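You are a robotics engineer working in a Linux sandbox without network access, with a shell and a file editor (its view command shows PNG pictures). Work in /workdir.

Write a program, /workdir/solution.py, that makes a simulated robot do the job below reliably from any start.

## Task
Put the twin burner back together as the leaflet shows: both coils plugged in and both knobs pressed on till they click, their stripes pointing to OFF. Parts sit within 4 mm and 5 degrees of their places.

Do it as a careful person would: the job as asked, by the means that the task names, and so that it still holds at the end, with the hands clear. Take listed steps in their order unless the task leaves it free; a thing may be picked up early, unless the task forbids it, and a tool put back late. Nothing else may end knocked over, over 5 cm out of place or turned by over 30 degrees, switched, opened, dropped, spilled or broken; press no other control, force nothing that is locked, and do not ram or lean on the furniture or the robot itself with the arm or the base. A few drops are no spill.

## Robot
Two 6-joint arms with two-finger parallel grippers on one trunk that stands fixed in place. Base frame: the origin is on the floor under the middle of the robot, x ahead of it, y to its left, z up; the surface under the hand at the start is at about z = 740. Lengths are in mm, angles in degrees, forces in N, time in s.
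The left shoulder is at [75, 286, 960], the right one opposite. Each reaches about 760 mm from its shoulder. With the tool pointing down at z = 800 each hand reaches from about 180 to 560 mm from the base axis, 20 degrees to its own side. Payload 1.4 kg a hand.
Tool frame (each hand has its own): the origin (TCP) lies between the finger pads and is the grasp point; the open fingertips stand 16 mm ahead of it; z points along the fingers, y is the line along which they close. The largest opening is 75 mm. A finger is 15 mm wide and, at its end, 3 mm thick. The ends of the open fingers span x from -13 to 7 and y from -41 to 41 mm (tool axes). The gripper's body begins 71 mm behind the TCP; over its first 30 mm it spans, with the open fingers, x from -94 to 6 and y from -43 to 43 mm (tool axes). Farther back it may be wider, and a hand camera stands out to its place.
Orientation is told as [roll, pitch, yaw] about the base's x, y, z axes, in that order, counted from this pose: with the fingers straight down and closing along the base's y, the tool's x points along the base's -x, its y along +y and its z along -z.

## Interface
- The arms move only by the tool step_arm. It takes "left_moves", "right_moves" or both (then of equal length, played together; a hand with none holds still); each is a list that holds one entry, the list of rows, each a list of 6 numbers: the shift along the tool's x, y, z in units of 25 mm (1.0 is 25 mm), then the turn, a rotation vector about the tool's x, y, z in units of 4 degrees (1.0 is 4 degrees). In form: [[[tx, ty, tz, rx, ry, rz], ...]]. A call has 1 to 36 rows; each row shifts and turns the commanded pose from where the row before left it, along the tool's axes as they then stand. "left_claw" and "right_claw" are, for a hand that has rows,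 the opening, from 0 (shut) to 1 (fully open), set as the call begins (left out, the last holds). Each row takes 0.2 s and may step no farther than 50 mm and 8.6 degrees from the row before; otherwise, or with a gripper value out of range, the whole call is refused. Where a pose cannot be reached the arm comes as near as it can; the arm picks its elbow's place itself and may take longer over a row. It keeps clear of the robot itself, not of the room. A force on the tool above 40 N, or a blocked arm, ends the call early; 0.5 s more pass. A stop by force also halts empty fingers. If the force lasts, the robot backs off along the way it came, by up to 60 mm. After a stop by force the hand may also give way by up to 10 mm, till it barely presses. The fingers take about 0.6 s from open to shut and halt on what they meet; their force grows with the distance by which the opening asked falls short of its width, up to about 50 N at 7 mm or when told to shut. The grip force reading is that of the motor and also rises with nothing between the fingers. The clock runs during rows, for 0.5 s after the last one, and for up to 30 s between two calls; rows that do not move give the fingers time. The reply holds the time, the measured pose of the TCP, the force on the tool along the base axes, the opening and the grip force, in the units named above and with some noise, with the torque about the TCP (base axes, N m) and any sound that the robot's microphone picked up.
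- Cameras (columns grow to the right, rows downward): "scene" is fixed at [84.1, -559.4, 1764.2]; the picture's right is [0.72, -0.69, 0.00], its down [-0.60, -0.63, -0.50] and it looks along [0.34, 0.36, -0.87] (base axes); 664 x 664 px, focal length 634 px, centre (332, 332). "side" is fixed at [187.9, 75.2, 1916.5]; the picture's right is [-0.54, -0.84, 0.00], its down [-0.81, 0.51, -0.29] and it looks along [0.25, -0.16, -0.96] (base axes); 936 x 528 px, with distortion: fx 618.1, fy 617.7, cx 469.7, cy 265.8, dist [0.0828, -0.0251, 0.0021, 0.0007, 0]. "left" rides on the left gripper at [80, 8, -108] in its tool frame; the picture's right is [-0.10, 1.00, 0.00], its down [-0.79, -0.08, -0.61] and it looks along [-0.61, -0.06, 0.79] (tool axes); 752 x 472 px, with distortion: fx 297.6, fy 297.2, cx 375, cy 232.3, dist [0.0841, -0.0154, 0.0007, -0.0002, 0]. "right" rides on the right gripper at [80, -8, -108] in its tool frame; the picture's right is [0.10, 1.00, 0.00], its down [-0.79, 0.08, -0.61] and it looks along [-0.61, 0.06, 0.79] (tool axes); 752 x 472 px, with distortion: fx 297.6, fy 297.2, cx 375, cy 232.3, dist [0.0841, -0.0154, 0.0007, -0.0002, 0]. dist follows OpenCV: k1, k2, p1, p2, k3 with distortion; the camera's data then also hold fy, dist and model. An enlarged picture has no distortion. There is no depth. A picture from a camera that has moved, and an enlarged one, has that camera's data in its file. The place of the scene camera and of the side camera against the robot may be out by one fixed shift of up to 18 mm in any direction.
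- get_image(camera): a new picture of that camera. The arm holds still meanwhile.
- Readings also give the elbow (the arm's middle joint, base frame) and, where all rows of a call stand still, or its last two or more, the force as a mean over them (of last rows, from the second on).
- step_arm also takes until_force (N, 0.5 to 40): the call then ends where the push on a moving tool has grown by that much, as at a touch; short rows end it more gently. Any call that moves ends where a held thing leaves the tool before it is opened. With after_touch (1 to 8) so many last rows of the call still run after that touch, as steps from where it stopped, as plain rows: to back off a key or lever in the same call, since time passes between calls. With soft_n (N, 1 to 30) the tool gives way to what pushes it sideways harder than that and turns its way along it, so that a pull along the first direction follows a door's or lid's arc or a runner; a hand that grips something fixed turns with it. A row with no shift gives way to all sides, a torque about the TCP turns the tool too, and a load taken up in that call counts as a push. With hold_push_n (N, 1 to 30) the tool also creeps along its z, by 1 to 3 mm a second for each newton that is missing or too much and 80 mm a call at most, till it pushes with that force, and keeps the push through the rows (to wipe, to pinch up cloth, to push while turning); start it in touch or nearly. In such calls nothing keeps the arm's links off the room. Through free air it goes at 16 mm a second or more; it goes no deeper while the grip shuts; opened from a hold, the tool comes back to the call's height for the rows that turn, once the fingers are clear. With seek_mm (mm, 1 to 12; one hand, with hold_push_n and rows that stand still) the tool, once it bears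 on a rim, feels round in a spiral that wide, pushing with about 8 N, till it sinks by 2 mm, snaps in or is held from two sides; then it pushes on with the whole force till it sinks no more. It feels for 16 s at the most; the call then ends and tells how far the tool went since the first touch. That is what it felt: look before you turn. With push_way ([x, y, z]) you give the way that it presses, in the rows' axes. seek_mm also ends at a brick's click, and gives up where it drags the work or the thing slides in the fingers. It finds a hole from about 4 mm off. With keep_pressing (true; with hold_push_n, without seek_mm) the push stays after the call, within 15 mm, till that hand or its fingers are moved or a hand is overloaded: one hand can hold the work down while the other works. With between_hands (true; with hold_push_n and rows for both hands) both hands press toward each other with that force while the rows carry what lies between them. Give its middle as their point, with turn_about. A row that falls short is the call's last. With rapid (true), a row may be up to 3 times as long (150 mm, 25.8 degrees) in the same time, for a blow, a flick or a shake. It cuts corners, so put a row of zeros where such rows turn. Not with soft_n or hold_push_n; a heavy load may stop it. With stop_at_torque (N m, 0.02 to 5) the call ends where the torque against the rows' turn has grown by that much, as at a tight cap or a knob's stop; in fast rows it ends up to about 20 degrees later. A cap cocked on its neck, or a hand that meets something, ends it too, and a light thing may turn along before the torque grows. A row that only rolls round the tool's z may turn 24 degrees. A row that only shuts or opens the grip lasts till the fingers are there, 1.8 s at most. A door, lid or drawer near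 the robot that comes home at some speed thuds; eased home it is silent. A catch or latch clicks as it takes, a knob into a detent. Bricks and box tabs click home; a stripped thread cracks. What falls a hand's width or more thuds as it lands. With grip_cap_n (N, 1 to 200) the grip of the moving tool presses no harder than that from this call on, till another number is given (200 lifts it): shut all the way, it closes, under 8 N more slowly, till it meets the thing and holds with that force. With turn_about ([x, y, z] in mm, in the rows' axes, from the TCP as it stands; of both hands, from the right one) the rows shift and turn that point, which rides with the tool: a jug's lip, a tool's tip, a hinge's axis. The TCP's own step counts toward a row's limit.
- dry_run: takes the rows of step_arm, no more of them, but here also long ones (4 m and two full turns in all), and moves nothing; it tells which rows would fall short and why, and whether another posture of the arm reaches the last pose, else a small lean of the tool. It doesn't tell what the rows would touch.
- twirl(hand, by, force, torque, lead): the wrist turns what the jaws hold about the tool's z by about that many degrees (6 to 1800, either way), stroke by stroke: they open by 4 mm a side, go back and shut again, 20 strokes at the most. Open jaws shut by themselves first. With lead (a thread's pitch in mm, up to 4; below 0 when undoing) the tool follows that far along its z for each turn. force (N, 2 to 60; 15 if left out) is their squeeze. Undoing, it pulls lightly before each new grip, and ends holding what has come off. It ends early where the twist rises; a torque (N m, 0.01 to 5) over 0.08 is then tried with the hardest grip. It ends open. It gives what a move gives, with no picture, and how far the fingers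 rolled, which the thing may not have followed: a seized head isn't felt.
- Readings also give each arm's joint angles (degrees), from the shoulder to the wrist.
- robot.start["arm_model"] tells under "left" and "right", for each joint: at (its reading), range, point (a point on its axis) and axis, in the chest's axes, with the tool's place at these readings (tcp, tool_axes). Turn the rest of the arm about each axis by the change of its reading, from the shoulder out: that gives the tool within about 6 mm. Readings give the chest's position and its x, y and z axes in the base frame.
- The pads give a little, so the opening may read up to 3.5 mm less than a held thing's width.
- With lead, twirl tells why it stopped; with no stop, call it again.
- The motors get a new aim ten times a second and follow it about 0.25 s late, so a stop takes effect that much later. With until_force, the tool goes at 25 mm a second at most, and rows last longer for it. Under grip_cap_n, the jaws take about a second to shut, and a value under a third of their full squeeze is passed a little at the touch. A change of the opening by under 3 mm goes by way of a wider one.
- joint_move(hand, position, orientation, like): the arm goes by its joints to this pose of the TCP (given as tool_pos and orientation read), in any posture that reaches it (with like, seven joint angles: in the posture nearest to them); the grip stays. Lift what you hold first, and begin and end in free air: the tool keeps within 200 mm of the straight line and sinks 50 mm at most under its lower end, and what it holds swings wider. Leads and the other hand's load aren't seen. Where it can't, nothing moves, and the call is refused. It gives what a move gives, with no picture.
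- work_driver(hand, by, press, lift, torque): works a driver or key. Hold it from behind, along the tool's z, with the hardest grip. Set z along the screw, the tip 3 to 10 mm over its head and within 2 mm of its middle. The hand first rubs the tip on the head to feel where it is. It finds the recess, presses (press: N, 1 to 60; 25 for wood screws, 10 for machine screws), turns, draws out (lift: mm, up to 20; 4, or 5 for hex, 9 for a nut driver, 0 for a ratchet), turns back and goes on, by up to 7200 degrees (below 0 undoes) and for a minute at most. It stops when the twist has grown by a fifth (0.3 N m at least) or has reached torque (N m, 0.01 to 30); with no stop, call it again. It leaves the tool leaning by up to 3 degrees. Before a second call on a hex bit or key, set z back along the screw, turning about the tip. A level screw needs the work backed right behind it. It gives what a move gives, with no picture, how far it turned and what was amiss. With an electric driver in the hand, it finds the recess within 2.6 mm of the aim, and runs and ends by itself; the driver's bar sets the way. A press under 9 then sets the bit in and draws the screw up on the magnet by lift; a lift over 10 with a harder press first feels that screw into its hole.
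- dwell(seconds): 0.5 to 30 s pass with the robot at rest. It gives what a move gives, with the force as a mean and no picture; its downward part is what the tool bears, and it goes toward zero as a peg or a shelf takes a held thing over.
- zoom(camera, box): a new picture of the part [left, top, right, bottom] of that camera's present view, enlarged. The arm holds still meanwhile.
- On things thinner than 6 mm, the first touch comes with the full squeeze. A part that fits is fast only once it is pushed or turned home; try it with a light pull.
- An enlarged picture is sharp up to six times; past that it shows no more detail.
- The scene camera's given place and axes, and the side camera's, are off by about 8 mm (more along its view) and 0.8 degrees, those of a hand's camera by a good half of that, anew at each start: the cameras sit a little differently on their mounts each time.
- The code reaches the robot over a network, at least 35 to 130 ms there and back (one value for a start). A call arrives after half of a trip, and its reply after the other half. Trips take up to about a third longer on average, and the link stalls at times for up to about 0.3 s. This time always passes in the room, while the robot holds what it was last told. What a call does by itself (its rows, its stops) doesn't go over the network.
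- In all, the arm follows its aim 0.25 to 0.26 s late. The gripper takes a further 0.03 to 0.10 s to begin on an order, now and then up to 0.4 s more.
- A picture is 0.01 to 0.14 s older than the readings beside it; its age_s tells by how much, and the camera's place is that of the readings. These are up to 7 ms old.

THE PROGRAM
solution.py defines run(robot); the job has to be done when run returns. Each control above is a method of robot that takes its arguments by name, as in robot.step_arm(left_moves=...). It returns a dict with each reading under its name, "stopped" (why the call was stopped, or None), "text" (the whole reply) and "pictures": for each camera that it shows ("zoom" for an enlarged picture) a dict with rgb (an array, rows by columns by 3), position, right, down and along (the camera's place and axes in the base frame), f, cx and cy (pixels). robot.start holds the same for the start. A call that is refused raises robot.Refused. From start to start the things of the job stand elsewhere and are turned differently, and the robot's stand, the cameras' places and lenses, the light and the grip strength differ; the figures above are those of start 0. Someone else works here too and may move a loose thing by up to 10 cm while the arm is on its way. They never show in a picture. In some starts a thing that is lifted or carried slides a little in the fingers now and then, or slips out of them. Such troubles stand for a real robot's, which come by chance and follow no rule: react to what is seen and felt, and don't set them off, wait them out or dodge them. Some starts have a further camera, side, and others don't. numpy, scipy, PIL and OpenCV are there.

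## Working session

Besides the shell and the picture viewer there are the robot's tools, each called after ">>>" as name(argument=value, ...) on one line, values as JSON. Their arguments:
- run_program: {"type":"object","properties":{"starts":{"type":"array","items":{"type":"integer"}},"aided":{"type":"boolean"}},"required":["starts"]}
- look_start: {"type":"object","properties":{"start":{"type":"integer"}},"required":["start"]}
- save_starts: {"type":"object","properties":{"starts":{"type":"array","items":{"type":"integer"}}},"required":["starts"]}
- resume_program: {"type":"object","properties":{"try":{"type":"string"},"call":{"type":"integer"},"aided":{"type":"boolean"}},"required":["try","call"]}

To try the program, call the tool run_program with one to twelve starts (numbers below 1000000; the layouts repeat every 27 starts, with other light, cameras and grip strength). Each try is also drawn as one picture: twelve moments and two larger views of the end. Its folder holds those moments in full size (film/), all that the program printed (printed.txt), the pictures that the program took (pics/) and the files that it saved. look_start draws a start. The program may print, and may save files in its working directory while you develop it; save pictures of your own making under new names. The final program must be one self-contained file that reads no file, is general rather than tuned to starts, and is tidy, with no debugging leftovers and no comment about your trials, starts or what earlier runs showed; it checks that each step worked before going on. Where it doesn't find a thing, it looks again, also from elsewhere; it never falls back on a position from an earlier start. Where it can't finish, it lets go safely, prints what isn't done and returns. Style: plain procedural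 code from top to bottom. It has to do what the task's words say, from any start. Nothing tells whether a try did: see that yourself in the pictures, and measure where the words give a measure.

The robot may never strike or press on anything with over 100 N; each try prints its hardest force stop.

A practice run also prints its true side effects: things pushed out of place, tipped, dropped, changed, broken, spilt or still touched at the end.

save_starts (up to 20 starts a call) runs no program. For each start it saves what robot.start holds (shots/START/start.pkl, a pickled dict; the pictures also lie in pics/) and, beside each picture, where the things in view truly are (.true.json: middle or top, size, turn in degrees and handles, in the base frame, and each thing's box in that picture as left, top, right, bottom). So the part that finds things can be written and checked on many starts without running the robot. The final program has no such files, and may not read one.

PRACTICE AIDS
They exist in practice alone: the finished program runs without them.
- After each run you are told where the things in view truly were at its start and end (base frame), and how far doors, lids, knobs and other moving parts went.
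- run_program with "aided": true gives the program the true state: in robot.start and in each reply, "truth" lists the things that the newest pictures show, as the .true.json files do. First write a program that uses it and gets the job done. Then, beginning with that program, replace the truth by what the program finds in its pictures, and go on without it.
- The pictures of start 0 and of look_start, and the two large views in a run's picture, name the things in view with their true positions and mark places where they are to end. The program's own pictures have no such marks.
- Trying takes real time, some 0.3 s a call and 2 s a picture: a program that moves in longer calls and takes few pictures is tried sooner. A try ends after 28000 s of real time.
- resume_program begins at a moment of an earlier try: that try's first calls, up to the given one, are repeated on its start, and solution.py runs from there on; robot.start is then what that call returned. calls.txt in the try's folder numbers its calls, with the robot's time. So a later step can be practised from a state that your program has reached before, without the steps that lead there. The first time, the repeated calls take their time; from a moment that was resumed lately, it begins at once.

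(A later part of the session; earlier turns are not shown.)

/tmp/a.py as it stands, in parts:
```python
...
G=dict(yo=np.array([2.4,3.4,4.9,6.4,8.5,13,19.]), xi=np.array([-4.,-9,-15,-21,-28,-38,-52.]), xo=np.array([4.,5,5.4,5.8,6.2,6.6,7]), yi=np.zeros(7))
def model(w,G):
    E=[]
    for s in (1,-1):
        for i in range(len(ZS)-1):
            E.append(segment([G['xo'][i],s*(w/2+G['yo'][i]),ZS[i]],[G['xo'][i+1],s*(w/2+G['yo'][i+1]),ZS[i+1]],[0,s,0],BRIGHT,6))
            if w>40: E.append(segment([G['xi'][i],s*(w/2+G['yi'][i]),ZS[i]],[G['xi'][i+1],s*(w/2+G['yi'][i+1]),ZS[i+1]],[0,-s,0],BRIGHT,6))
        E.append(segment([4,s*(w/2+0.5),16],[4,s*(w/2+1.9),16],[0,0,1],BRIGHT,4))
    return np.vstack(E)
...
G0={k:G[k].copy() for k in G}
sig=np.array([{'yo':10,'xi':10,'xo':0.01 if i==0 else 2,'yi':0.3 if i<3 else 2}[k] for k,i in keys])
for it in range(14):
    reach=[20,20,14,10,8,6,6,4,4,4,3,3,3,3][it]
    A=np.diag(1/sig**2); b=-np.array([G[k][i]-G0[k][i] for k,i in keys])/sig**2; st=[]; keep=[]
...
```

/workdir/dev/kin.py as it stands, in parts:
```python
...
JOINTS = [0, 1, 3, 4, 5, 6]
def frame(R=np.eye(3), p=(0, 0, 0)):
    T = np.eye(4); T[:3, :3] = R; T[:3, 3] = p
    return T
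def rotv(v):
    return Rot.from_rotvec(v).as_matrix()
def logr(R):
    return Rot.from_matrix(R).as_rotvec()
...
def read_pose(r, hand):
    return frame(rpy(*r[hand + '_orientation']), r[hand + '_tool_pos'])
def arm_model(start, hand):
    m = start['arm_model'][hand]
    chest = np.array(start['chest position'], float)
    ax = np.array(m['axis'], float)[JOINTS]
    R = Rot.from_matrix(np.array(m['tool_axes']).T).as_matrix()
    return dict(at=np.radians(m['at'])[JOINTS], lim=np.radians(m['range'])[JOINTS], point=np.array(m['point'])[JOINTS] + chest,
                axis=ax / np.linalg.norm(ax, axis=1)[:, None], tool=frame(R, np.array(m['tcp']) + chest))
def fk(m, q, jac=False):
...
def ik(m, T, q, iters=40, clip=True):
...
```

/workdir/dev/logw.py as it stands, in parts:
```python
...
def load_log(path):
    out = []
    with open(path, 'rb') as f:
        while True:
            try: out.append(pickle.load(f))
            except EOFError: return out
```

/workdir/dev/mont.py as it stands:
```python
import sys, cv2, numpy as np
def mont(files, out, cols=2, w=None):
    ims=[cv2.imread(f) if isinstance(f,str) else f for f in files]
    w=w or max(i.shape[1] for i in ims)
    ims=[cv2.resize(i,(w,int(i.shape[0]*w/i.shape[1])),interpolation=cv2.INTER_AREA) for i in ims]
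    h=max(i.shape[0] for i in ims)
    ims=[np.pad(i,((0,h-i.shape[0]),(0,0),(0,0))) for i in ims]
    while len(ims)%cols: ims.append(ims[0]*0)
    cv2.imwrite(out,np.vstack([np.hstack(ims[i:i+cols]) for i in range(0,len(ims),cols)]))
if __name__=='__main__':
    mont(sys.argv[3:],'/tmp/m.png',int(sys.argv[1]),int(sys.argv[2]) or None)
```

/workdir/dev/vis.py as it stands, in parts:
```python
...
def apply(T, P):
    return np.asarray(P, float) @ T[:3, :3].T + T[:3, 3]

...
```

View /tmp/m.png

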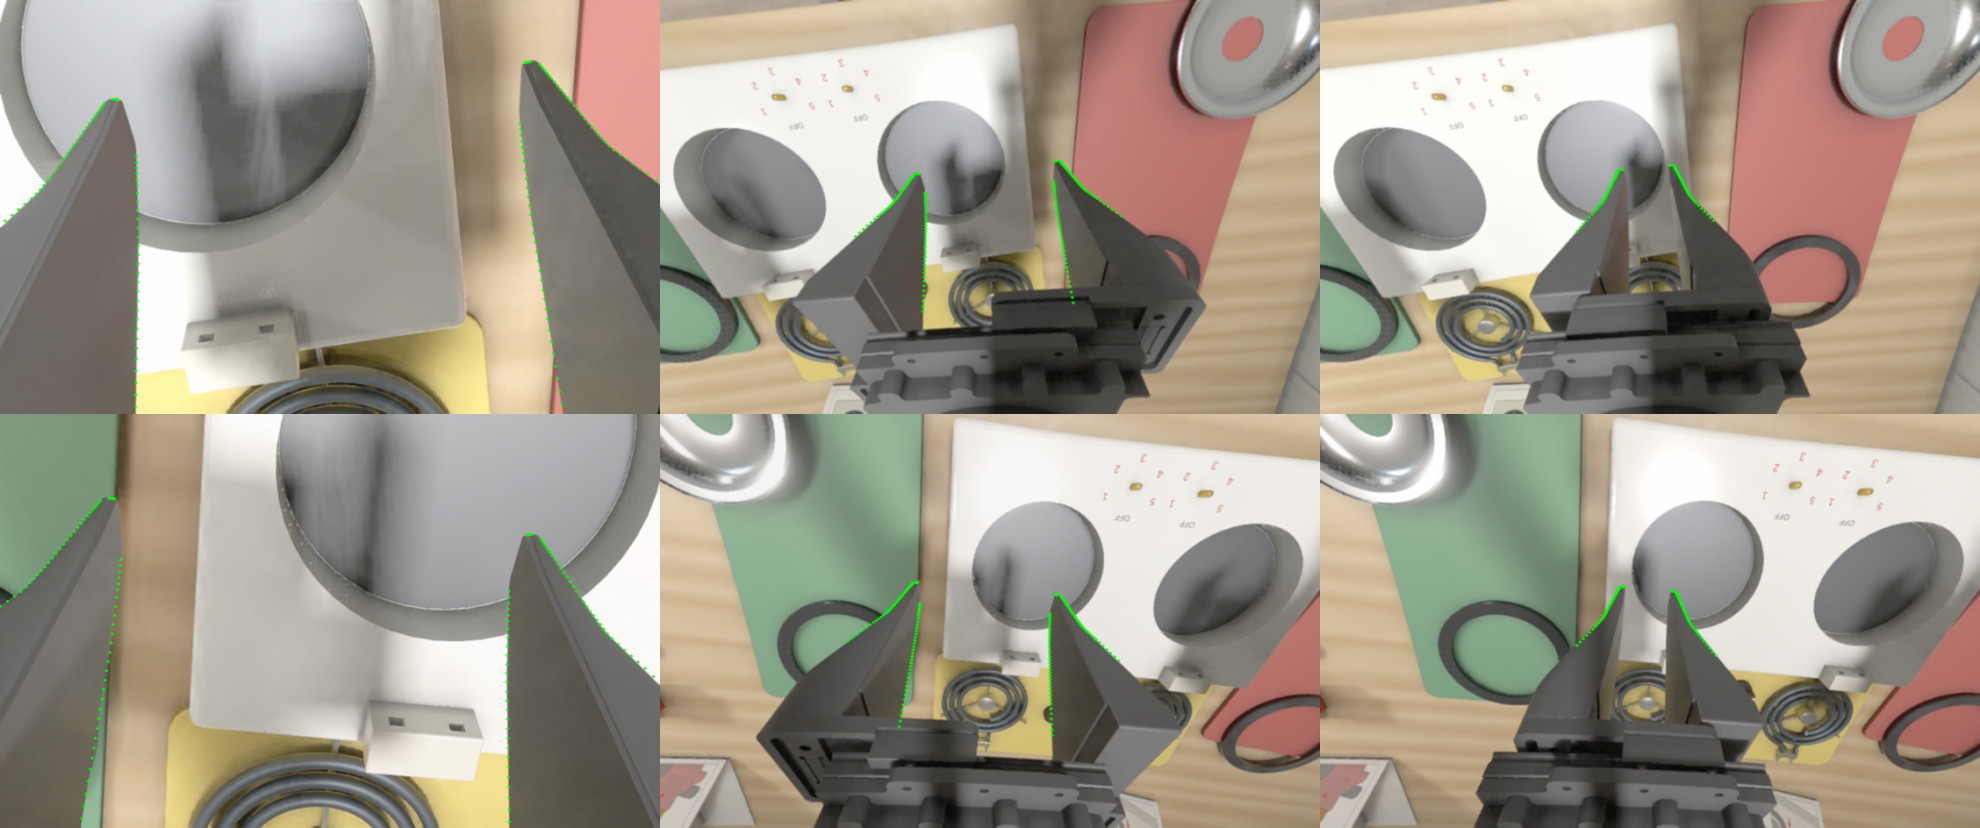

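```bash
cd /workdir/dev; sed -i 's/^ZS=.*/ZS=np.array([15.3,10,2,-6,-14,-22,-30.])/; s/^G=dict(yo.*/G={k+s:np.array(v) for s in "pm" for k,v in dict(yo=[2.96,3.84,5.21,6.68,7.53,9.5,12.5],xi=[-8.25,-13,-19.7,-26.5,-33.7,-41,-48],xo=[4.,4.1,4.2,4.3,5.1,6,7],yi=[0,0,0,.4,.9,1.4,2]).items()}/; s/^def model(w,G):/def model(w,GG):/; s/^    for s in (1,-1):/    for s in (1,-1):\n        G={k[:2]:v for k,v in GG.items() if k[2]=="pm"[s<0]}/; s/for k in (.yo.,.xi.,.xo.,.yi.) for i/for k in G for i/; s/else 2}\[k\]/else 2}[k[:2]]/; s/range(14):/range(10):/; s/reach=\[20,20,14,10,8,6,6,4,4,4,3,3,3,3\]/reach=[20,14,10,8,6,6,4,4,3,3]/' /tmp/a.py; (./py /tmp/a.py > /tmp/a.out 2>&1 &) 
cat > /tmp/b.py <<'EOF'
from tools import *
from scipy.optimize import least_squares
D=[]
for run in ('004_start0','004_start2','005_start12','005_start17'):
  L=load_log(f'/workdir/runs/{run}/log.pkl'); st=L[0][2]
  for h in ('left','right'):
    m=arm_model(st,h); prev=None
    for n,kw,r,tag in L[1:]:
        if n!='step_arm': continue
        qr=np.radians(r[h+'_joint angles'])[JOINTS]
        q,_=ik(m,read_pose(r,h),qr); qc,e=ik(m,tag[h],qr); _,J=fk(m,q,True); J[:3]/=1000
        if prev is not None and h+'_moves' in kw and e<.1 and np.abs(qc-q).max()<.06: D.append((run,h,q,qc-q,q-prev,J,np.r_[r.get(h+'_mean force',r[h+'_ft_force']),r[h+'_moment']],m))
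        prev=q
E=np.array([d[3] for d in D]); W=np.array([d[6] for d in D]); Js=np.array([d[5] for d in D])
def pred(x,mode):
    t=E*x[:6]
    if mode==0: return np.linalg.solve(Js@Js.transpose(0,2,1)+x[6]**2*np.eye(6),Js@t[...,None])[...,0]
    if mode==1:
        A=Js[:,:3]; F=np.linalg.solve(A@A.transpose(0,2,1)+x[6]**2*np.eye(3),A@t[...,None])[...,0]
        return np.c_[F,np.linalg.solve(Js.transpose(0,2,1),t[...,None])[:,3:,0]]
for mode in (0,1):
    r=least_squares(lambda x:((pred(x,mode)-W)*[1,1,1,10,10,10]).ravel(),np.r_[-80,-80,-80,-10,-10,-10,.01]); print(mode,r.x,np.std(r.fun.reshape(-1,6),0),W.std(0))
# kinetic lag after long moves
for j in range(6):
    for sg in (1,-1):
        e=np.degrees([d[3][j] for d in D if sg*d[4][j]>np.radians(4) and d[0][:3]=='005']); print(j,sg,len(e),np.round([e.mean(),e.std()],2),end=' | ')
    print()
out=pickle.load(open('/tmp/views2.pkl','rb'))
def load(m,q):
    T=np.eye(4); ax=[];pt=[]
    for a,p,d in zip(m['axis'],m['point'],q-m['at']):
        ax.append(T[:3,:3]@a); pt.append(T[:3,:3]@p+T[:3,3]); R=rotv(a*d); T=T@frame(R,p-R@p)
    g=apply(T@m['tool'],[-44,0,-110]); ms=[(2,1.3,pt[2]),(3,1.0,pt[3]),(6,1.0,g)]
    return np.array([sum(w*np.cross(p-pt[j],[0,0,-.00981])@ax[j] for k,w,p in ms if k>j) for j in range(6)])
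for s in (0,12,17,19):
  st=load_log(f'/workdir/runs/005_start{s}/log.pkl')[0][2]
  for h in ('left','right'):
    m=arm_model(st,h); V=[]; prev=None
    for o in out:
        if o['s']!=s or o['h']!=h or o['share']<0.88: continue
        if np.sqrt(np.diag(np.linalg.inv(o['info']))[3:]).max()>0.5: continue
        B=o['B'].copy(); B[2,3]=788
        Tr=read_pose(o['r'],h); q,_=ik(m,Tr,np.radians(o['r'][h+'_joint angles'])[JOINTS])
        V.append((q,Tr,B@np.linalg.inv(o['T'])@o['view']['pose'],o['view']['pose'],load(m,q)))
    X=np.linalg.inv(V[0][1])@V[0][3]
    def res(x):
        R=[]
        for q,Tr,cam,rep,tau in V:
            P=fk(m,q+np.radians(x[:6]+x[12:18]*tau))@frame(rotv(np.radians(x[9:12])),x[6:9])@X
            R+=[(P[:3,3]+x[18:21]-cam[:3,3]),np.degrees(logr(P[:3,:3]@cam[:3,:3].T))*4]
        return np.r_[np.concatenate(R),x[:6]/3,x[6:9]/4,x[9:12]/0.7,x[12:18]/[1,.3,.3,1,1,1],x[18:21]/1.5]
    r=least_squares(res,np.zeros(21),loss='soft_l1'); print(s,h,'off',r.x[:6],'sag',r.x[13:17],'B',r.x[18:],'rms',np.median(np.abs(r.fun[:-21].reshape(-1,6)),0)*1.48/[1,1,1,4,4,4])
print(V[0][4])
EOF
./py /tmp/b.py; sleep 100; cat /tmp/a.out
```

```text
0 [ -25.85  -46.67 -312.81    6.15   -2.31  -19.78    0.28] [2.38 0.92 0.72 0.68 1.18 0.61] [7.02 3.13 1.13 0.11 0.09 0.1 ]
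1 [  6.95  -3.02   1.11  -2.66  -5.12  -6.26 625.51] [7.02 3.13 1.13 0.28 0.37 0.28] [7.02 3.13 1.13 0.11 0.09 0.1 ]
0 1 0 [nan nan] | 0 -1 0 [nan nan] | 
1 1 0 [nan nan] | 1 -1 0 [nan nan] | 
2 1 0 [nan nan] | 2 -1 0 [nan nan] | 
3 1 0 [nan nan] | 3 -1 0 [nan nan] | 
4 1 0 [nan nan] | 4 -1 0 [nan nan] | 
5 1 0 [nan nan] | 5 -1 0 [nan nan] | 
0 left off [-0.37  0.91 -2.31 -0.16  1.29 -1.99] sag [ 0.03  0.63  0.86 -0.43] B [ 2.89  0.69 -2.59] rms [1.06 0.8  0.98 0.26 0.07 0.29]
0 right off [ 0.16  0.04  0.6  -0.19  2.11  0.79] sag [0.03 0.07 1.15 0.29] B [ 1.86  0.51 -5.21] rms [0.66 0.77 0.53 0.16 0.22 0.31]
12 left off [-0.38  0.18  0.92  0.01 -0.33 -4.81] sag [0.02 0.1  0.7  0.46] B [ 8.25 -3.71 -2.42] rms [0.76 0.48 0.84 0.18 0.11 0.22]
12 right off [ 0.14  0.91 -0.41 -0.59  0.87 -4.65] sag [0.   0.18 0.62 0.81] B [ 0.88  1.98 -1.65] rms [1.12 0.71 1.1  0.15 0.17 0.33]
17 left off [ 0.16  1.02 -0.78 -0.14  2.31 -2.1 ] sag [-0.01  0.23  0.31  0.56] B [ 2.66 -2.34 -1.59] rms [1.19 0.96 0.95 0.2  0.11 0.16]
17 right off [ 0.49  0.52  1.05 -1.79  1.4   0.52] sag [-0.01 -0.08  0.46 -0.12] B [-1.23  0.93 -5.99] rms [0.78 0.71 0.37 0.12 0.15 0.29]
19 left off [ 0.45  0.43  0.89 -3.98  1.73  1.64] sag [0.02 0.01 0.31 0.6 ] B [-10.5    1.06  -2.87] rms [1.77 0.54 1.24 0.22 0.13 0.15]
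19 right off [ 0.36  0.52 -0.45 -1.53  1.29  1.26] sag [0.   0.3  0.58 0.09] B [-0.31 -0.15 -2.97] rms [0.76 0.8  0.64 0.18 0.18 0.29]
[ 0.   10.94  4.88  0.01  0.04 -0.  ]
[0.67 0.65 0.6  0.71 0.67 0.71 0.69 0.72]
yop [ 2.84  3.88  5.26  6.88  6.51  9.53 12.57]
xip [ -8.85 -13.63 -20.24 -27.4  -34.54 -40.98 -47.89]
xop [4.   3.88 3.92 3.66 6.1  6.55 7.08]
yip [0.07 0.1  0.07 0.57 1.05 1.42 2.01]
yom [ 2.83  4.07  5.28  6.78  7.21  9.49 12.93]
xim [ -9.08 -13.91 -20.66 -27.61 -34.75 -41.63 -49.14]
xom [4.   3.5  3.8  3.6  5.19 6.4  6.27]
yim [0.1  0.09 0.05 0.49 0.92 1.33 1.94]
[[ 2.38 -0.8   2.26  0.09  0.35 -0.12]
 [ 0.39 -2.25 -0.17 -0.48  0.12 -0.05]
 [ 0.93  1.32 -6.48  0.46 -0.06  0.35]
 [-5.1  -0.82  5.84 -0.36 -0.06 -0.34]
 [ 4.56  0.05 -1.97  0.46 -0.03  0.05]
 [-6.67  2.78  5.18 -0.5  -0.46 -0.2 ]
 [ 1.12  1.81 -3.02  0.42  0.2   0.05]
 [-1.23 -2.42  5.87 -0.16 -0.02 -0.19]]/tmp/b.py:26: RuntimeWarning: Mean of empty slice.
  e=np.degrees([d[3][j] for d in D if sg*d[4][j]>np.radians(4) and d[0][:3]=='005']); print(j,sg,len(e),np.round([e.mean(),e.std()],2),end=' | ')
numpy/_core/_methods.py:144: RuntimeWarning: invalid value encountered in scalar divide
  ret = ret.dtype.type(ret / rcount)
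numpy/_core/_methods.py:222: RuntimeWarning: Degrees of freedom <= 0 for slice
  ret = _var(a, axis=axis, dtype=dtype, out=out, ddof=ddof,
numpy/_core/_methods.py:180: RuntimeWarning: invalid value encountered in divide
  arrmean = um.true_divide(arrmean, div, out=arrmean,
numpy/_core/_methods.py:214: RuntimeWarning: invalid value encountered in scalar divide
  ret = ret.dtype.type(ret / rcount)
```

```bash
cd /workdir; ls; ls dev runs; cat dev/kin.py; cat dev/mov0.py; cat dev/logw.py
```

```text
dev
pics
runs
shots
solution.py
start0
dev:
e1.py
e2.py
e3.py
kin.py
logw.py
mk.sh
models0.py
mont.py
mov0.py
py
tools.py
vis.py

runs:
002_start0
003_start0
004_start0
004_start2
004_start5
005_start0
005_start12
005_start17
005_start19
006_start13
006_start3
006_start6
006_start9
import numpy as np
from scipy.spatial.transform import Rotation as Rot
DOWN = np.diag([-1.0, 1.0, -1.0])
JOINTS = [0, 1, 3, 4, 5, 6]

def frame(R=np.eye(3), p=(0, 0, 0)):
    T = np.eye(4); T[:3, :3] = R; T[:3, 3] = p
    return T
def rotv(v):
    return Rot.from_rotvec(v).as_matrix()
def logr(R):
    return Rot.from_matrix(R).as_rotvec()
def rpy(r, p, y):
    return Rot.from_euler('xyz', [r, p, y], degrees=True).as_matrix() @ DOWN
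def read_pose(r, hand):
    return frame(rpy(*r[hand + '_orientation']), r[hand + '_tool_pos'])
def arm_model(start, hand):
    m = start['arm_model'][hand]
    chest = np.array(start['chest position'], float)
    ax = np.array(m['axis'], float)[JOINTS]
    R = Rot.from_matrix(np.array(m['tool_axes']).T).as_matrix()
    return dict(at=np.radians(m['at'])[JOINTS], lim=np.radians(m['range'])[JOINTS], point=np.array(m['point'])[JOINTS] + chest,
                axis=ax / np.linalg.norm(ax, axis=1)[:, None], tool=frame(R, np.array(m['tcp']) + chest))
def fk(m, q, jac=False):
    T = np.eye(4); axes = []; pts = []
    for a, p, d in zip(m['axis'], m['point'], q - m['at']):
        axes.append(T[:3, :3] @ a); pts.append(T[:3, :3] @ p + T[:3, 3])
        K = np.array([[0, -a[2], a[1]], [a[2], 0, -a[0]], [-a[1], a[0], 0]])
        R = np.eye(3) + np.sin(d) * K + (1 - np.cos(d)) * K @ K
        T = T @ frame(R, p - R @ p)
    T = T @ m['tool']
    if not jac:
        return T
    axes = np.array(axes)
    return T, np.vstack([np.cross(axes, T[:3, 3] - np.array(pts)).T, axes.T])
def ik(m, T, q, iters=40, clip=True):
    w = np.array([1, 1, 1, 200, 200, 200.])
    q = np.array(q, float)
    for _ in range(iters):
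        F, J = fk(m, q, True)
        e = np.r_[T[:3, 3] - F[:3, 3], logr(T[:3, :3] @ F[:3, :3].T)] * w
        if np.abs(e).max() < 0.005:
            break
        J = J * w[:, None]
        dq = np.linalg.solve(J.T @ J + 4.0 * np.eye(6), J.T @ e)
        q = q + dq * min(1, 0.4 / np.abs(dq).max())
        if clip:
            q = np.clip(q, m['lim'][:, 0], m['lim'][:, 1])
    return q, np.abs(e).max()
def row_between(A, B):
    return np.r_[A[:3, :3].T @ (B[:3, 3] - A[:3, 3]) / 25, np.degrees(logr(A[:3, :3].T @ B[:3, :3])) / 4].tolist()
def line(A, B, step=40, turn=7):
    v = logr(A[:3, :3].T @ B[:3, :3]); d = B[:3, 3] - A[:3, 3]
    n = max(1, int(np.ceil(max(np.linalg.norm(d) / step, np.degrees(np.linalg.norm(v)) / turn))))
    return [frame(A[:3, :3] @ rotv(v * k / n), A[:3, 3] + d * k / n) for k in range(1, n + 1)]
import cv2
H = ('left', 'right')
class Dev:
    def __init__(s, robot):
        s.robot = Logged(robot); s.M = {h: arm_model(robot.start, h) for h in H}
        s.cmd = {h: read_pose(robot.start, h) for h in H}; s.r = robot.start
    def go(s, tg, still=1, step=40, **kw):
        paths = {h: line(s.cmd[h], tg[h], step) for h in tg}
        n = max(len(p) for p in paths.values()) + still
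        for h in tg:
            p = [s.cmd[h]] + paths[h] + [tg[h]] * (n - len(paths[h]))
            kw[h + '_moves'] = [[row_between(a, b) for a, b in zip(p, p[1:])]]
            s.cmd[h] = tg[h]
        s.robot.tag = {h: s.cmd[h].copy() for h in H}
        s.r = s.robot.step_arm(**kw)
        if s.r['stopped']: print('stopped', s.r['stopped'])
        return s.r
    def q(s, h):
        return ik(s.M[h], read_pose(s.r, h), np.radians(s.r[h + '_joint angles'])[JOINTS])[0]
    def ok(s, h, T):
        return ik(s.M[h], T, s.q(h), 100)[1] < 0.5
    def zoom_at(s, cam, pic, p, half):
        u = proj(pic, np.array([p], float))[0]; z = (np.array(p) - pic['position']) @ pic['along']
        hh, ww = pic['rgb'].shape[:2]
        b = max(half * pic['f'] / z, hh / 12); a = b * ww / hh
        u = np.clip(u, [a, b], [ww - a, hh - b])
        return s.robot.zoom(camera=cam, box=[int(u[0] - a), int(u[1] - b), int(u[0] + a), int(u[1] + b)])
def proj(pic, P):
    X = (P - pic['position']) @ np.array([pic['right'], pic['down'], pic['along']]).T
    x, y = X[:, 0] / X[:, 2], X[:, 1] / X[:, 2]
    if 'dist' in pic:
        k1, k2, p1, p2, k3 = pic['dist']; r2 = x * x + y * y; k = 1 + r2 * (k1 + r2 * (k2 + r2 * k3))
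        x, y = x * k + 2 * p1 * x * y + p2 * (r2 + 2 * x * x), y * k + p1 * (r2 + 2 * y * y) + 2 * p2 * x * y
    return np.c_[x * pic['f'] + pic['cx'], y * pic.get('fy', pic['f']) + pic['cy']]
def things(r, name):
    return sorted([t for t in r['truth'] if t['name'] == name], key=lambda t: -t['centre'][1])
import pickle, time as _time
class Logged:
    def __init__(self, robot):
        self._r = robot; self.start = robot.start; self.Refused = robot.Refused; self.log = []; self.tag = None
        self._f = open('log.pkl', 'wb'); pickle.dump(('start', {}, robot.start, None), self._f); self._f.flush()
    def __getattr__(self, name):
        fn = getattr(self._r, name)
        def call(**kw):
            r = fn(**kw)
            pickle.dump((name, kw, r, self.tag), self._f); self._f.flush()
            return r
        return call
def load_log(path):
    out = []
    with open(path, 'rb') as f:
        while True:
            try: out.append(pickle.load(f))
            except EOFError: return out
```

```bash
cd /workdir; cat dev/vis.py; cat dev/models0.py; cat dev/tools.py; cat dev/mont.py; cat dev/mk.sh; cat dev/py
```

```text
import cv2
ANY, BRIGHT, PALE = 0, 1, 2

def unit(v):
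    v = np.asarray(v, float)
    return v / (np.linalg.norm(v, axis=-1, keepdims=True) + 1e-12)

def apply(T, P):
    return np.asarray(P, float) @ T[:3, :3].T + T[:3, 3]

def make_view(pic):
    rgb = cv2.GaussianBlur(pic['rgb'].astype(np.float32), (0, 0), 0.7)
    axes = Rot.from_matrix(np.array([pic['right'], pic['down'], pic['along']]).T).as_matrix()
    return dict(rgb=rgb, pose=frame(axes, pic['position']), f=np.array([pic['f'], pic.get('fy', pic['f'])]),
                centre=np.array([pic['cx'], pic['cy']]) - 0.5, dist=pic.get('dist'), free=np.ones(rgb.shape[:2], np.uint8))

def project(view, P):
    X = (np.asarray(P, float) - view['pose'][:3, 3]) @ view['pose'][:3, :3]
    u = X[..., :2] / np.maximum(X[..., 2:], 1e-3)
    if view['dist'] is not None:
        k1, k2, p1, p2, _ = view['dist']
        x, y = u[..., 0], u[..., 1]
        r2 = np.minimum(x * x + y * y, 3.0)
        k = 1 + r2 * (k1 + r2 * k2)
        u = np.stack([x * k + 2 * p1 * x * y + p2 * (r2 + 2 * x * x), y * k + p1 * (r2 + 2 * y * y) + 2 * p2 * x * y], -1)
    return u * view['f'] + view['centre']

def sample(img, u, mode=cv2.INTER_LINEAR):
    u = np.clip(u, -1e4, 1e4).astype(np.float32)
    return cv2.remap(img, u[..., 0], u[..., 1], mode)

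def is_free(view, u):
    return sample(view['free'], u.reshape(-1, 1, 2) if u.ndim == 2 else u, cv2.INTER_NEAREST).reshape(u.shape[:-1]) > 0

def edges(P, along, side, kind):
    P = np.asarray(P, float)
    return np.c_[P, np.broadcast_to(along, P.shape), np.broadcast_to(side, P.shape), np.full(len(P), kind)]

def circle(c, r, sign, kind, n=72):
    a = np.arange(n) * 2 * np.pi / n
    out = np.c_[np.cos(a), np.sin(a), 0 * a]
    return edges(np.array(c) + r * out, np.cross([0, 0, 1], out), sign * out, kind)

def segment(a, b, side, kind, n):
    a, b = np.array(a, float), np.array(b, float)
    return edges(a + (b - a) * ((np.arange(n) + 0.5) / n)[:, None], unit(b - a), side, kind)

def tube(P, along, r, eye, sign, kind):
    along = np.broadcast_to(along, P.shape)
    n = unit(np.cross(along, P - eye))
    return np.vstack([edges(P + s * r * n, along, s * sign * n, kind) for s in (1, -1)])

def rod(a, b, r, eye, sign, kind, n):
    e = segment(a, b, 0, 0, n)
    return tube(e[:, :3], e[:, 3:6], r, eye, sign, kind)

def edge_pixels(view, T, E):
    P = apply(T, E[:, :3])
    u = project(view, P)
    t = unit(project(view, P + 0.1 * E[:, 3:6] @ T[:3, :3].T) - u)
    n = np.c_[-t[:, 1], t[:, 0]]
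    n *= np.where(np.sum(n * (project(view, P + 0.1 * E[:, 6:9] @ T[:3, :3].T) - u), 1) < 0, -1, 1)[:, None]
    return u, n

def edge_candidates(view, u, n, kind, reach, keep=3):
    s = np.arange(-int(reach) - 3, int(reach) + 4)
    t = np.c_[-n[:, 1], n[:, 0]]
    at = u[:, None] + s[None, :, None] * n[:, None]
    prof = sum(sample(view['rgb'], at + k * t[:, None]) for k in (-1.5, 0, 1.5)) / 3
    d = (prof[:, 2:] - prof[:, :-2]) / 2
    hi, lo = prof.max(2), prof.min(2)
    g = np.where(kind[:, None] == BRIGHT, (hi[:, 2:] - hi[:, :-2]) / 2,
                 np.where(kind[:, None] == PALE, (lo[:, 2:] - lo[:, :-2]) / 2, np.sqrt(np.mean(d * d, 2))))
    free = is_free(view, at)
    a, b, c = g[:, :-2], g[:, 1:-1], g[:, 2:]
    peak = (b > a) & (b >= c) & (b > 1.5) & free[:, :-4] & free[:, 4:]
    off = s[2:-2] + 0.5 * (a - c) / np.minimum(a - 2 * b + c, -1e-6)
    strength = np.where(peak, b, 0)
    best = np.argsort(-strength, 1)[:, :keep]
    strength = np.take_along_axis(strength, best, 1)
    strength[strength < 0.3 * strength[:, :1]] = 0
    return np.where(strength > 0, np.take_along_axis(off, best, 1), 1e3), strength

def moved(T, x, pivot):
    R = rotv(np.radians(x[3:6]))
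    return frame(R, pivot - R @ pivot + x[:3]) @ T

def fit(model, views, T0, sigma, pivot=None, reaches=(12, 6, 3), x=None, detail=None):
    pivot = T0[:3, 3] if pivot is None else pivot
    x = np.zeros(6) if x is None else np.array(x, float)
    prior = np.diag(1 / np.square(np.array(sigma, float)))
    for reach in reaches:
        T = moved(T0, x, pivot)
        J, off, strength, seen = [], [], [], []
        for view in views:
            E = model(apply(np.linalg.inv(T), view['pose'][:3, 3]))
            u, n = edge_pixels(view, T, E)
            ok = is_free(view, u)
            if ok.any():
                E, u, n = E[ok], u[ok], n[ok]
                o, s = edge_candidates(view, u, n, E[:, 9], reach)
                J.append(np.stack([np.sum(n * (project(view, apply(moved(T0, x + 0.01 * d, pivot), E[:, :3])) - u), 1) / 0.01 for d in np.eye(6)], 1))
                off.append(o); strength.append(s); seen.append((view, ok, u, n))
        if not J:
            return dict(T=T, x=x, share=0.0, count=0)
        J, off, strength = np.vstack(J), np.vstack(off), np.vstack(strength)
        dx = np.zeros(6); rows = np.arange(len(J))
        for scale in np.geomspace(max(reach * 0.6, 1), max(reach * 0.2, 0.7), 8):
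            res = off - (J @ dx)[:, None]
            w = np.minimum(strength / 8, 1) / (1 + (res / scale) ** 2) ** 2
            k = w.argmax(1)
            w, r = w[rows, k], off[rows, k]
            W = w / (4 * scale ** 2)
            A = J.T @ (J * W[:, None]) + prior
            dx = np.linalg.solve(A, J.T @ (W * r) - prior @ x)
        x = x + dx
    res = r - J @ dx
    hit = np.abs(res) < max(1.0, reaches[-1] * 0.35)
    return dict(T=moved(T0, x, pivot), x=x, share=hit.mean(), count=int(hit.sum()), info=A, res=res, w=w, seen=seen,
                rms=float(np.sqrt(np.mean(res[hit] ** 2))) if hit.any() else 9.0)

def edge_support(view, u, n, kind, blur):
    key = ('slopes', blur)
    if key not in view:
        rgb = cv2.GaussianBlur(view['rgb'], (0, 0), blur)
        layers = np.dstack([rgb.max(2), rgb.min(2)])
        g = np.dstack([cv2.Sobel(layers, cv2.CV_32F, 1, 0), cv2.Sobel(layers, cv2.CV_32F, 0, 1)]) * (blur * 2.5 / 8)
        view[key] = g * cv2.erode(view['free'], np.ones((3, 3), np.uint8), iterations=int(blur) + 1)[..., None]
    g = sample(view[key], u)
    gx, gy = g[..., :2], g[..., 2:]
    size = np.hypot(gx, gy)
    cos = (gx * n[..., :1] + gy * n[..., 1:]) / (size + 1e-3)
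    v = cos ** 3 * size / (size + 25)
    return np.where(kind == BRIGHT, v[..., 0], np.where(kind == PALE, v[..., 1], np.abs(v).max(-1)))
G = dict(wy=101., wr=69.3, sx=-89., sy=31.5, sr=3., bx=100., bd=21., bw=22., bh=20., hy=12., hz=12., hw=2.3, hh=2.3, x0=-123., x1=121., fr=3., sh=13., sr2=1.8, Y=195.)
def base_model(eye, G=G):
    E = []
    for s in (1, -1):
        y = s * G['wy']
        E.append(circle([0, y, 0], G['wr'], 1, BRIGHT))
        E.append(rod([G['sx'], s * G['sy'], 2], [G['sx'], s * G['sy'], 9], G['sr'], eye, 1, PALE, 5))
        x, w, h = G['bx'], G['bw'], G['bh']
        E.append(segment([x, y - w + 1, h], [x, y + w - 1, h], [0, 0, 1], ANY, 12))
        E.append(segment([x + G['bd'], y - w + 1, h], [x + G['bd'], y + w - 1, h], [0, 0, 1], ANY, 12))
        for k in (1, -1):
            E.append(segment([x, y + k * w, 2], [x, y + k * w, h - 1], [0, k, 0], ANY, 6))
            E.append(segment([x + 1, y + k * w, h], [x + G['bd'] - 1, y + k * w, h], [0, k, 0], ANY, 6))
            for m in (1, -1):
                E.append(segment([x, y + k * G['hy'] + m * G['hw'], G['hz'] - 1.5], [x, y + k * G['hy'] + m * G['hw'], G['hz'] + 1.5], [0, m, 0], BRIGHT, 2))
                E.append(segment([x, y + k * G['hy'] - 1.5, G['hz'] + m * G['hh']], [x, y + k * G['hy'] + 1.5, G['hz'] + m * G['hh']], [0, 0, m], BRIGHT, 2))
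    r = G['fr']
    for a, b, out in (([G['x0'] + r, -185, -r], [G['x0'] + r, 185, -r], [-1, 0, 0]), ([G['x1'] - r, -70, -r], [G['x1'] - r, 70, -r], [1, 0, 0]),
                      ([-115, G['Y'] - r, -r], [115, G['Y'] - r, -r], [0, 1, 0]), ([-115, r - G['Y'], -r], [115, r - G['Y'], -r], [0, -1, 0])):
        e = rod(a, b, r, eye, -1, PALE, 30)
        e = e[np.argsort(e[:, 6:9] @ np.array(out, float) + e[:, 8], kind='stable')[:30]] if 0 else (e[:30] if -e[0, 6:9] @ (np.array(out) + [0, 0, 1.]) > 0 else e[30:])
        if (eye - np.array(a)) @ out > -8: e[:, :3] = 1e5 * np.array([0, 0, 1.])
        E.append(e)
    return np.vstack(E)
import sys; sys.path.insert(0,'/workdir/dev')
from kin import *; from logw import *
import cv2, glob
from mont import mont
np.set_printoptions(precision=2,suppress=True,linewidth=200)
def proj(pic, P):
    X = (np.asarray(P,float) - pic['position']) @ np.array([pic['right'], pic['down'], pic['along']]).T
    x, y = X[:, 0] / X[:, 2], X[:, 1] / X[:, 2]
    if 'dist' in pic:
        k1, k2, p1, p2, k3 = pic['dist']; r2 = x * x + y * y; k = 1 + r2 * (k1 + r2 * (k2 + r2 * k3))
        x, y = x * k + 2 * p1 * x * y + p2 * (r2 + 2 * x * x), y * k + p1 * (r2 + 2 * y * y) + 2 * p2 * x * y
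    return np.c_[x * pic['f'] + pic['cx'], y * pic.get('fy', pic['f']) + pic['cy']]
def pics(L):
    return [(k,p,r) for n,kw,r,t in L[1:] for k,p in r.get('pictures',{}).items()]
def rect(pic,c,hx,hy,s,grid=10):
    # picture up = +x, left = +y
    xs=np.arange(hx*s,-hx*s,-1)/s; ys=np.arange(hy*s,-hy*s,-1)/s
    X,Y=np.meshgrid(xs,ys,indexing='ij')
    u=proj(pic,np.c_[X.ravel()+c[0],Y.ravel()+c[1],np.full(X.size,c[2])]).astype(np.float32).reshape(*X.shape,2)
    im=cv2.remap(pic['rgb'][...,::-1].copy(),u[...,0],u[...,1],cv2.INTER_CUBIC)
    if grid:
        o=im.copy()
        for x in range(-int(hx//grid)*grid,int(hx)+1,grid):
            r=int(round((hx-x)*s)); cv2.line(o,(0,r),(9999,r),(255,255,0),1)
            if x%(2*grid)==0: cv2.putText(im,str(x),(0,r),0,0.4,(0,0,255)); cv2.putText(o,str(x),(0,r),0,0.4,(0,0,255))
        for y in range(-int(hy//grid)*grid,int(hy)+1,grid):
            r=int(round((hy-y)*s)); cv2.line(o,(r,0),(r,9999),(255,255,0),1)
            if y%(2*grid)==0: cv2.putText(im,str(y),(r,10),0,0.4,(0,0,255)); cv2.putText(o,str(y),(r,10),0,0.4,(0,0,255))
        im=cv2.addWeighted(im,0.75,o,0.25,0)
    return im
def things(r, name):
    return sorted([t for t in r['truth'] if t['name'] == name], key=lambda t: -t['centre'][1])
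exec(open('/workdir/dev/vis.py').read())
def draw(view, res, scale=1):
    im=cv2.resize(np.clip(view['rgb'][...,::-1],0,255).astype(np.uint8),None,fx=scale,fy=scale,interpolation=cv2.INTER_CUBIC)
    k=0
    for v,ok,u,n in res.get('seen',[]):
        if v is view:
            for p,nn,r in zip(u,n,res['res'][k:k+len(u)]):
                cv2.circle(im,tuple(int(x) for x in ((p+.5)*scale-.5)*16),16,(0,255,0) if abs(r)<1 else (0,0,255),-1,cv2.LINE_AA,4)
        k+=len(u)
    return im
import sys, cv2, numpy as np
def mont(files, out, cols=2, w=None):
    ims=[cv2.imread(f) if isinstance(f,str) else f for f in files]
    w=w or max(i.shape[1] for i in ims)
    ims=[cv2.resize(i,(w,int(i.shape[0]*w/i.shape[1])),interpolation=cv2.INTER_AREA) for i in ims]
    h=max(i.shape[0] for i in ims)
    ims=[np.pad(i,((0,h-i.shape[0]),(0,0),(0,0))) for i in ims]
    while len(ims)%cols: ims.append(ims[0]*0)
    cv2.imwrite(out,np.vstack([np.hstack(ims[i:i+cols]) for i in range(0,len(ims),cols)]))
if __name__=='__main__':
    mont(sys.argv[3:],'/tmp/m.png',int(sys.argv[1]),int(sys.argv[2]) or None)
#!/bin/bash
cd /workdir/dev; cat "$@" > ../solution.py
#!/bin/bash
PYTHONPATH=$PYTHONPATH:/workdir/dev OMP_NUM_THREADS=1 OPENBLAS_NUM_THREADS=1 exec python3 "$@"
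```

View /workdir/start0/pics/000_side.png

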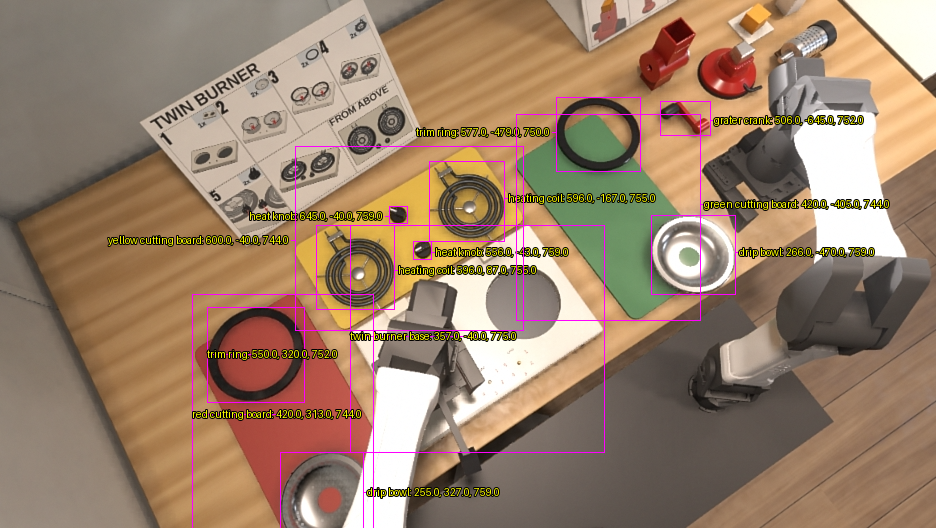

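```bash
cd /workdir; cat dev/e3.py; ls runs/006_start3/pics | head -80; cat runs/006_start3/printed.txt | head -30
```

```text
def run(robot):
    d = Dev(robot); st = robot.start
    B = np.array(things(st, 'twin burner base')[0]['centre'])
    def snap(h, pts=(), half=40):
        pic = d.robot.get_image(camera=h)['pictures'][h]
        for p in pts: d.zoom_at(h, pic, p, half)
        return pic
    def aim(h, tgt, yaw, pitch, dist, off=0.0):
        R = rpy(0, pitch, yaw); view = R @ np.array([-np.sin(np.radians(37.6 - off)), 0, np.cos(np.radians(37.6 - off))])
        return frame(R, np.array(tgt) - view * dist - R @ [80, 0, -108])
    d.go({'left': frame(rpy(0, 15, 0), B + [-20, 140, 170]), 'right': frame(rpy(0, 15, 0), B + [-20, -140, 170])}, 2)
    for c in (1, 0.66, 0.33, 0):
        d.go({h: d.cmd[h] for h in H}, 5, left_claw=c, right_claw=c)
        for h in H:
            snap(h); d.robot.zoom(camera=h, box=[250, 160, 502, 318])
    d.go({'left': frame(rpy(0, 0, 0), B + [20, 130, 130]), 'right': frame(rpy(0, -55, 80), B + [0, -110, 230])}, 3, left_claw=1, right_claw=1)
    p = d.cmd['left'][:3, 3]
    pic = snap('right'); d.zoom_at('right', pic, p + [-20, 0, 60], 110)
    for cam in ('scene',):
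        pic = d.robot.get_image(camera=cam)['pictures'][cam]; d.zoom_at(cam, pic, p + [-20, 0, 60], 110)
    d.go({'left': frame(rpy(0, 0, -90), B + [20, 100, 130])}, 3)
    p = d.cmd['left'][:3, 3]
    pic = snap('right'); d.zoom_at('right', pic, p + [0, 0, 60], 110)
    d.go({'left': frame(rpy(0, 0, 0), B + [0, 200, 200])}, 0)
    d.go({'right': frame(rpy(0, 0, 0), B + [0, -200, 200])}, 0)
    for h, sg in (('left', 1), ('right', -1)):
        blk = B + [100, sg * 101, 25]; stem = B + [-88, sg * 31, 18]
        for yaw, pitch, dist in ((0, -10, 230), (-sg * 35, -15, 230)):
            d.go({h: aim(h, blk, yaw, pitch, dist)}, 2); snap(h, [blk], 45)
        d.go({h: aim(h, stem, -sg * 30, 0, 210)}, 2); snap(h, [stem], 55)
        d.go({h: frame(rpy(0, 0, 0), B + [0, sg * 200, 200])}, 0)
        k = 0 if h == 'left' else 1
        c = np.array(things(st, 'heating coil')[k]['centre'])
        for yaw, pitch in ((0, -25), (-sg * 45, -25)):
            d.go({h: aim(h, c, yaw, pitch, 270, 10)}, 2); snap(h, [c], 85)
        c = np.array(things(st, 'heat knob')[k]['centre'])
        d.go({h: aim(h, c, -sg * 20, -30, 280, 12)}, 2); snap(h, [c], 25)
        for n in ('trim ring', 'drip bowl'):
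            c = np.array(things(st, n)[k]['centre'])
            d.go({h: aim(h, c, 0 if n == 'trim ring' else -sg * 70, -15, 260, 12)}, 2); snap(h, [c], 75)
        d.go({h: frame(rpy(0, 0, 0), B + [0, sg * 250, 200])}, 0)
000_left.json
000_left.png
000_right.json
000_right.png
000_scene.json
000_scene.png
000_side.json
000_side.png
003_left.json
003_left.png
004_zoom.json
004_zoom.png
005_right.json
005_right.png
006_zoom.json
006_zoom.png
009_left.json
009_left.png
010_zoom.json
010_zoom.png
011_right.json
011_right.png
012_zoom.json
012_zoom.png
014_left.json
014_left.png
015_zoom.json
015_zoom.png
016_right.json
016_right.png
017_zoom.json
017_zoom.png
019_left.json
019_left.png
020_zoom.json
020_zoom.png
021_right.json
021_right.png
022_zoom.json
022_zoom.png
025_right.json
025_right.png
026_zoom.json
026_zoom.png
027_scene.json
027_scene.png
028_zoom.json
028_zoom.png
030_right.json
030_right.png
031_zoom.json
031_zoom.png
037_left.json
037_left.png
038_zoom.json
038_zoom.png
040_left.json
040_left.png
041_zoom.json
041_zoom.png
043_left.json
043_left.png
044_zoom.json
044_zoom.png
048_left.json
048_left.png
049_zoom.json
049_zoom.png
051_left.json
051_left.png
052_zoom.json
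052_zoom.png
055_left.json
055_left.png
056_zoom.json
056_zoom.png
058_left.json
058_left.png
059_zoom.json
059_zoom.png
```

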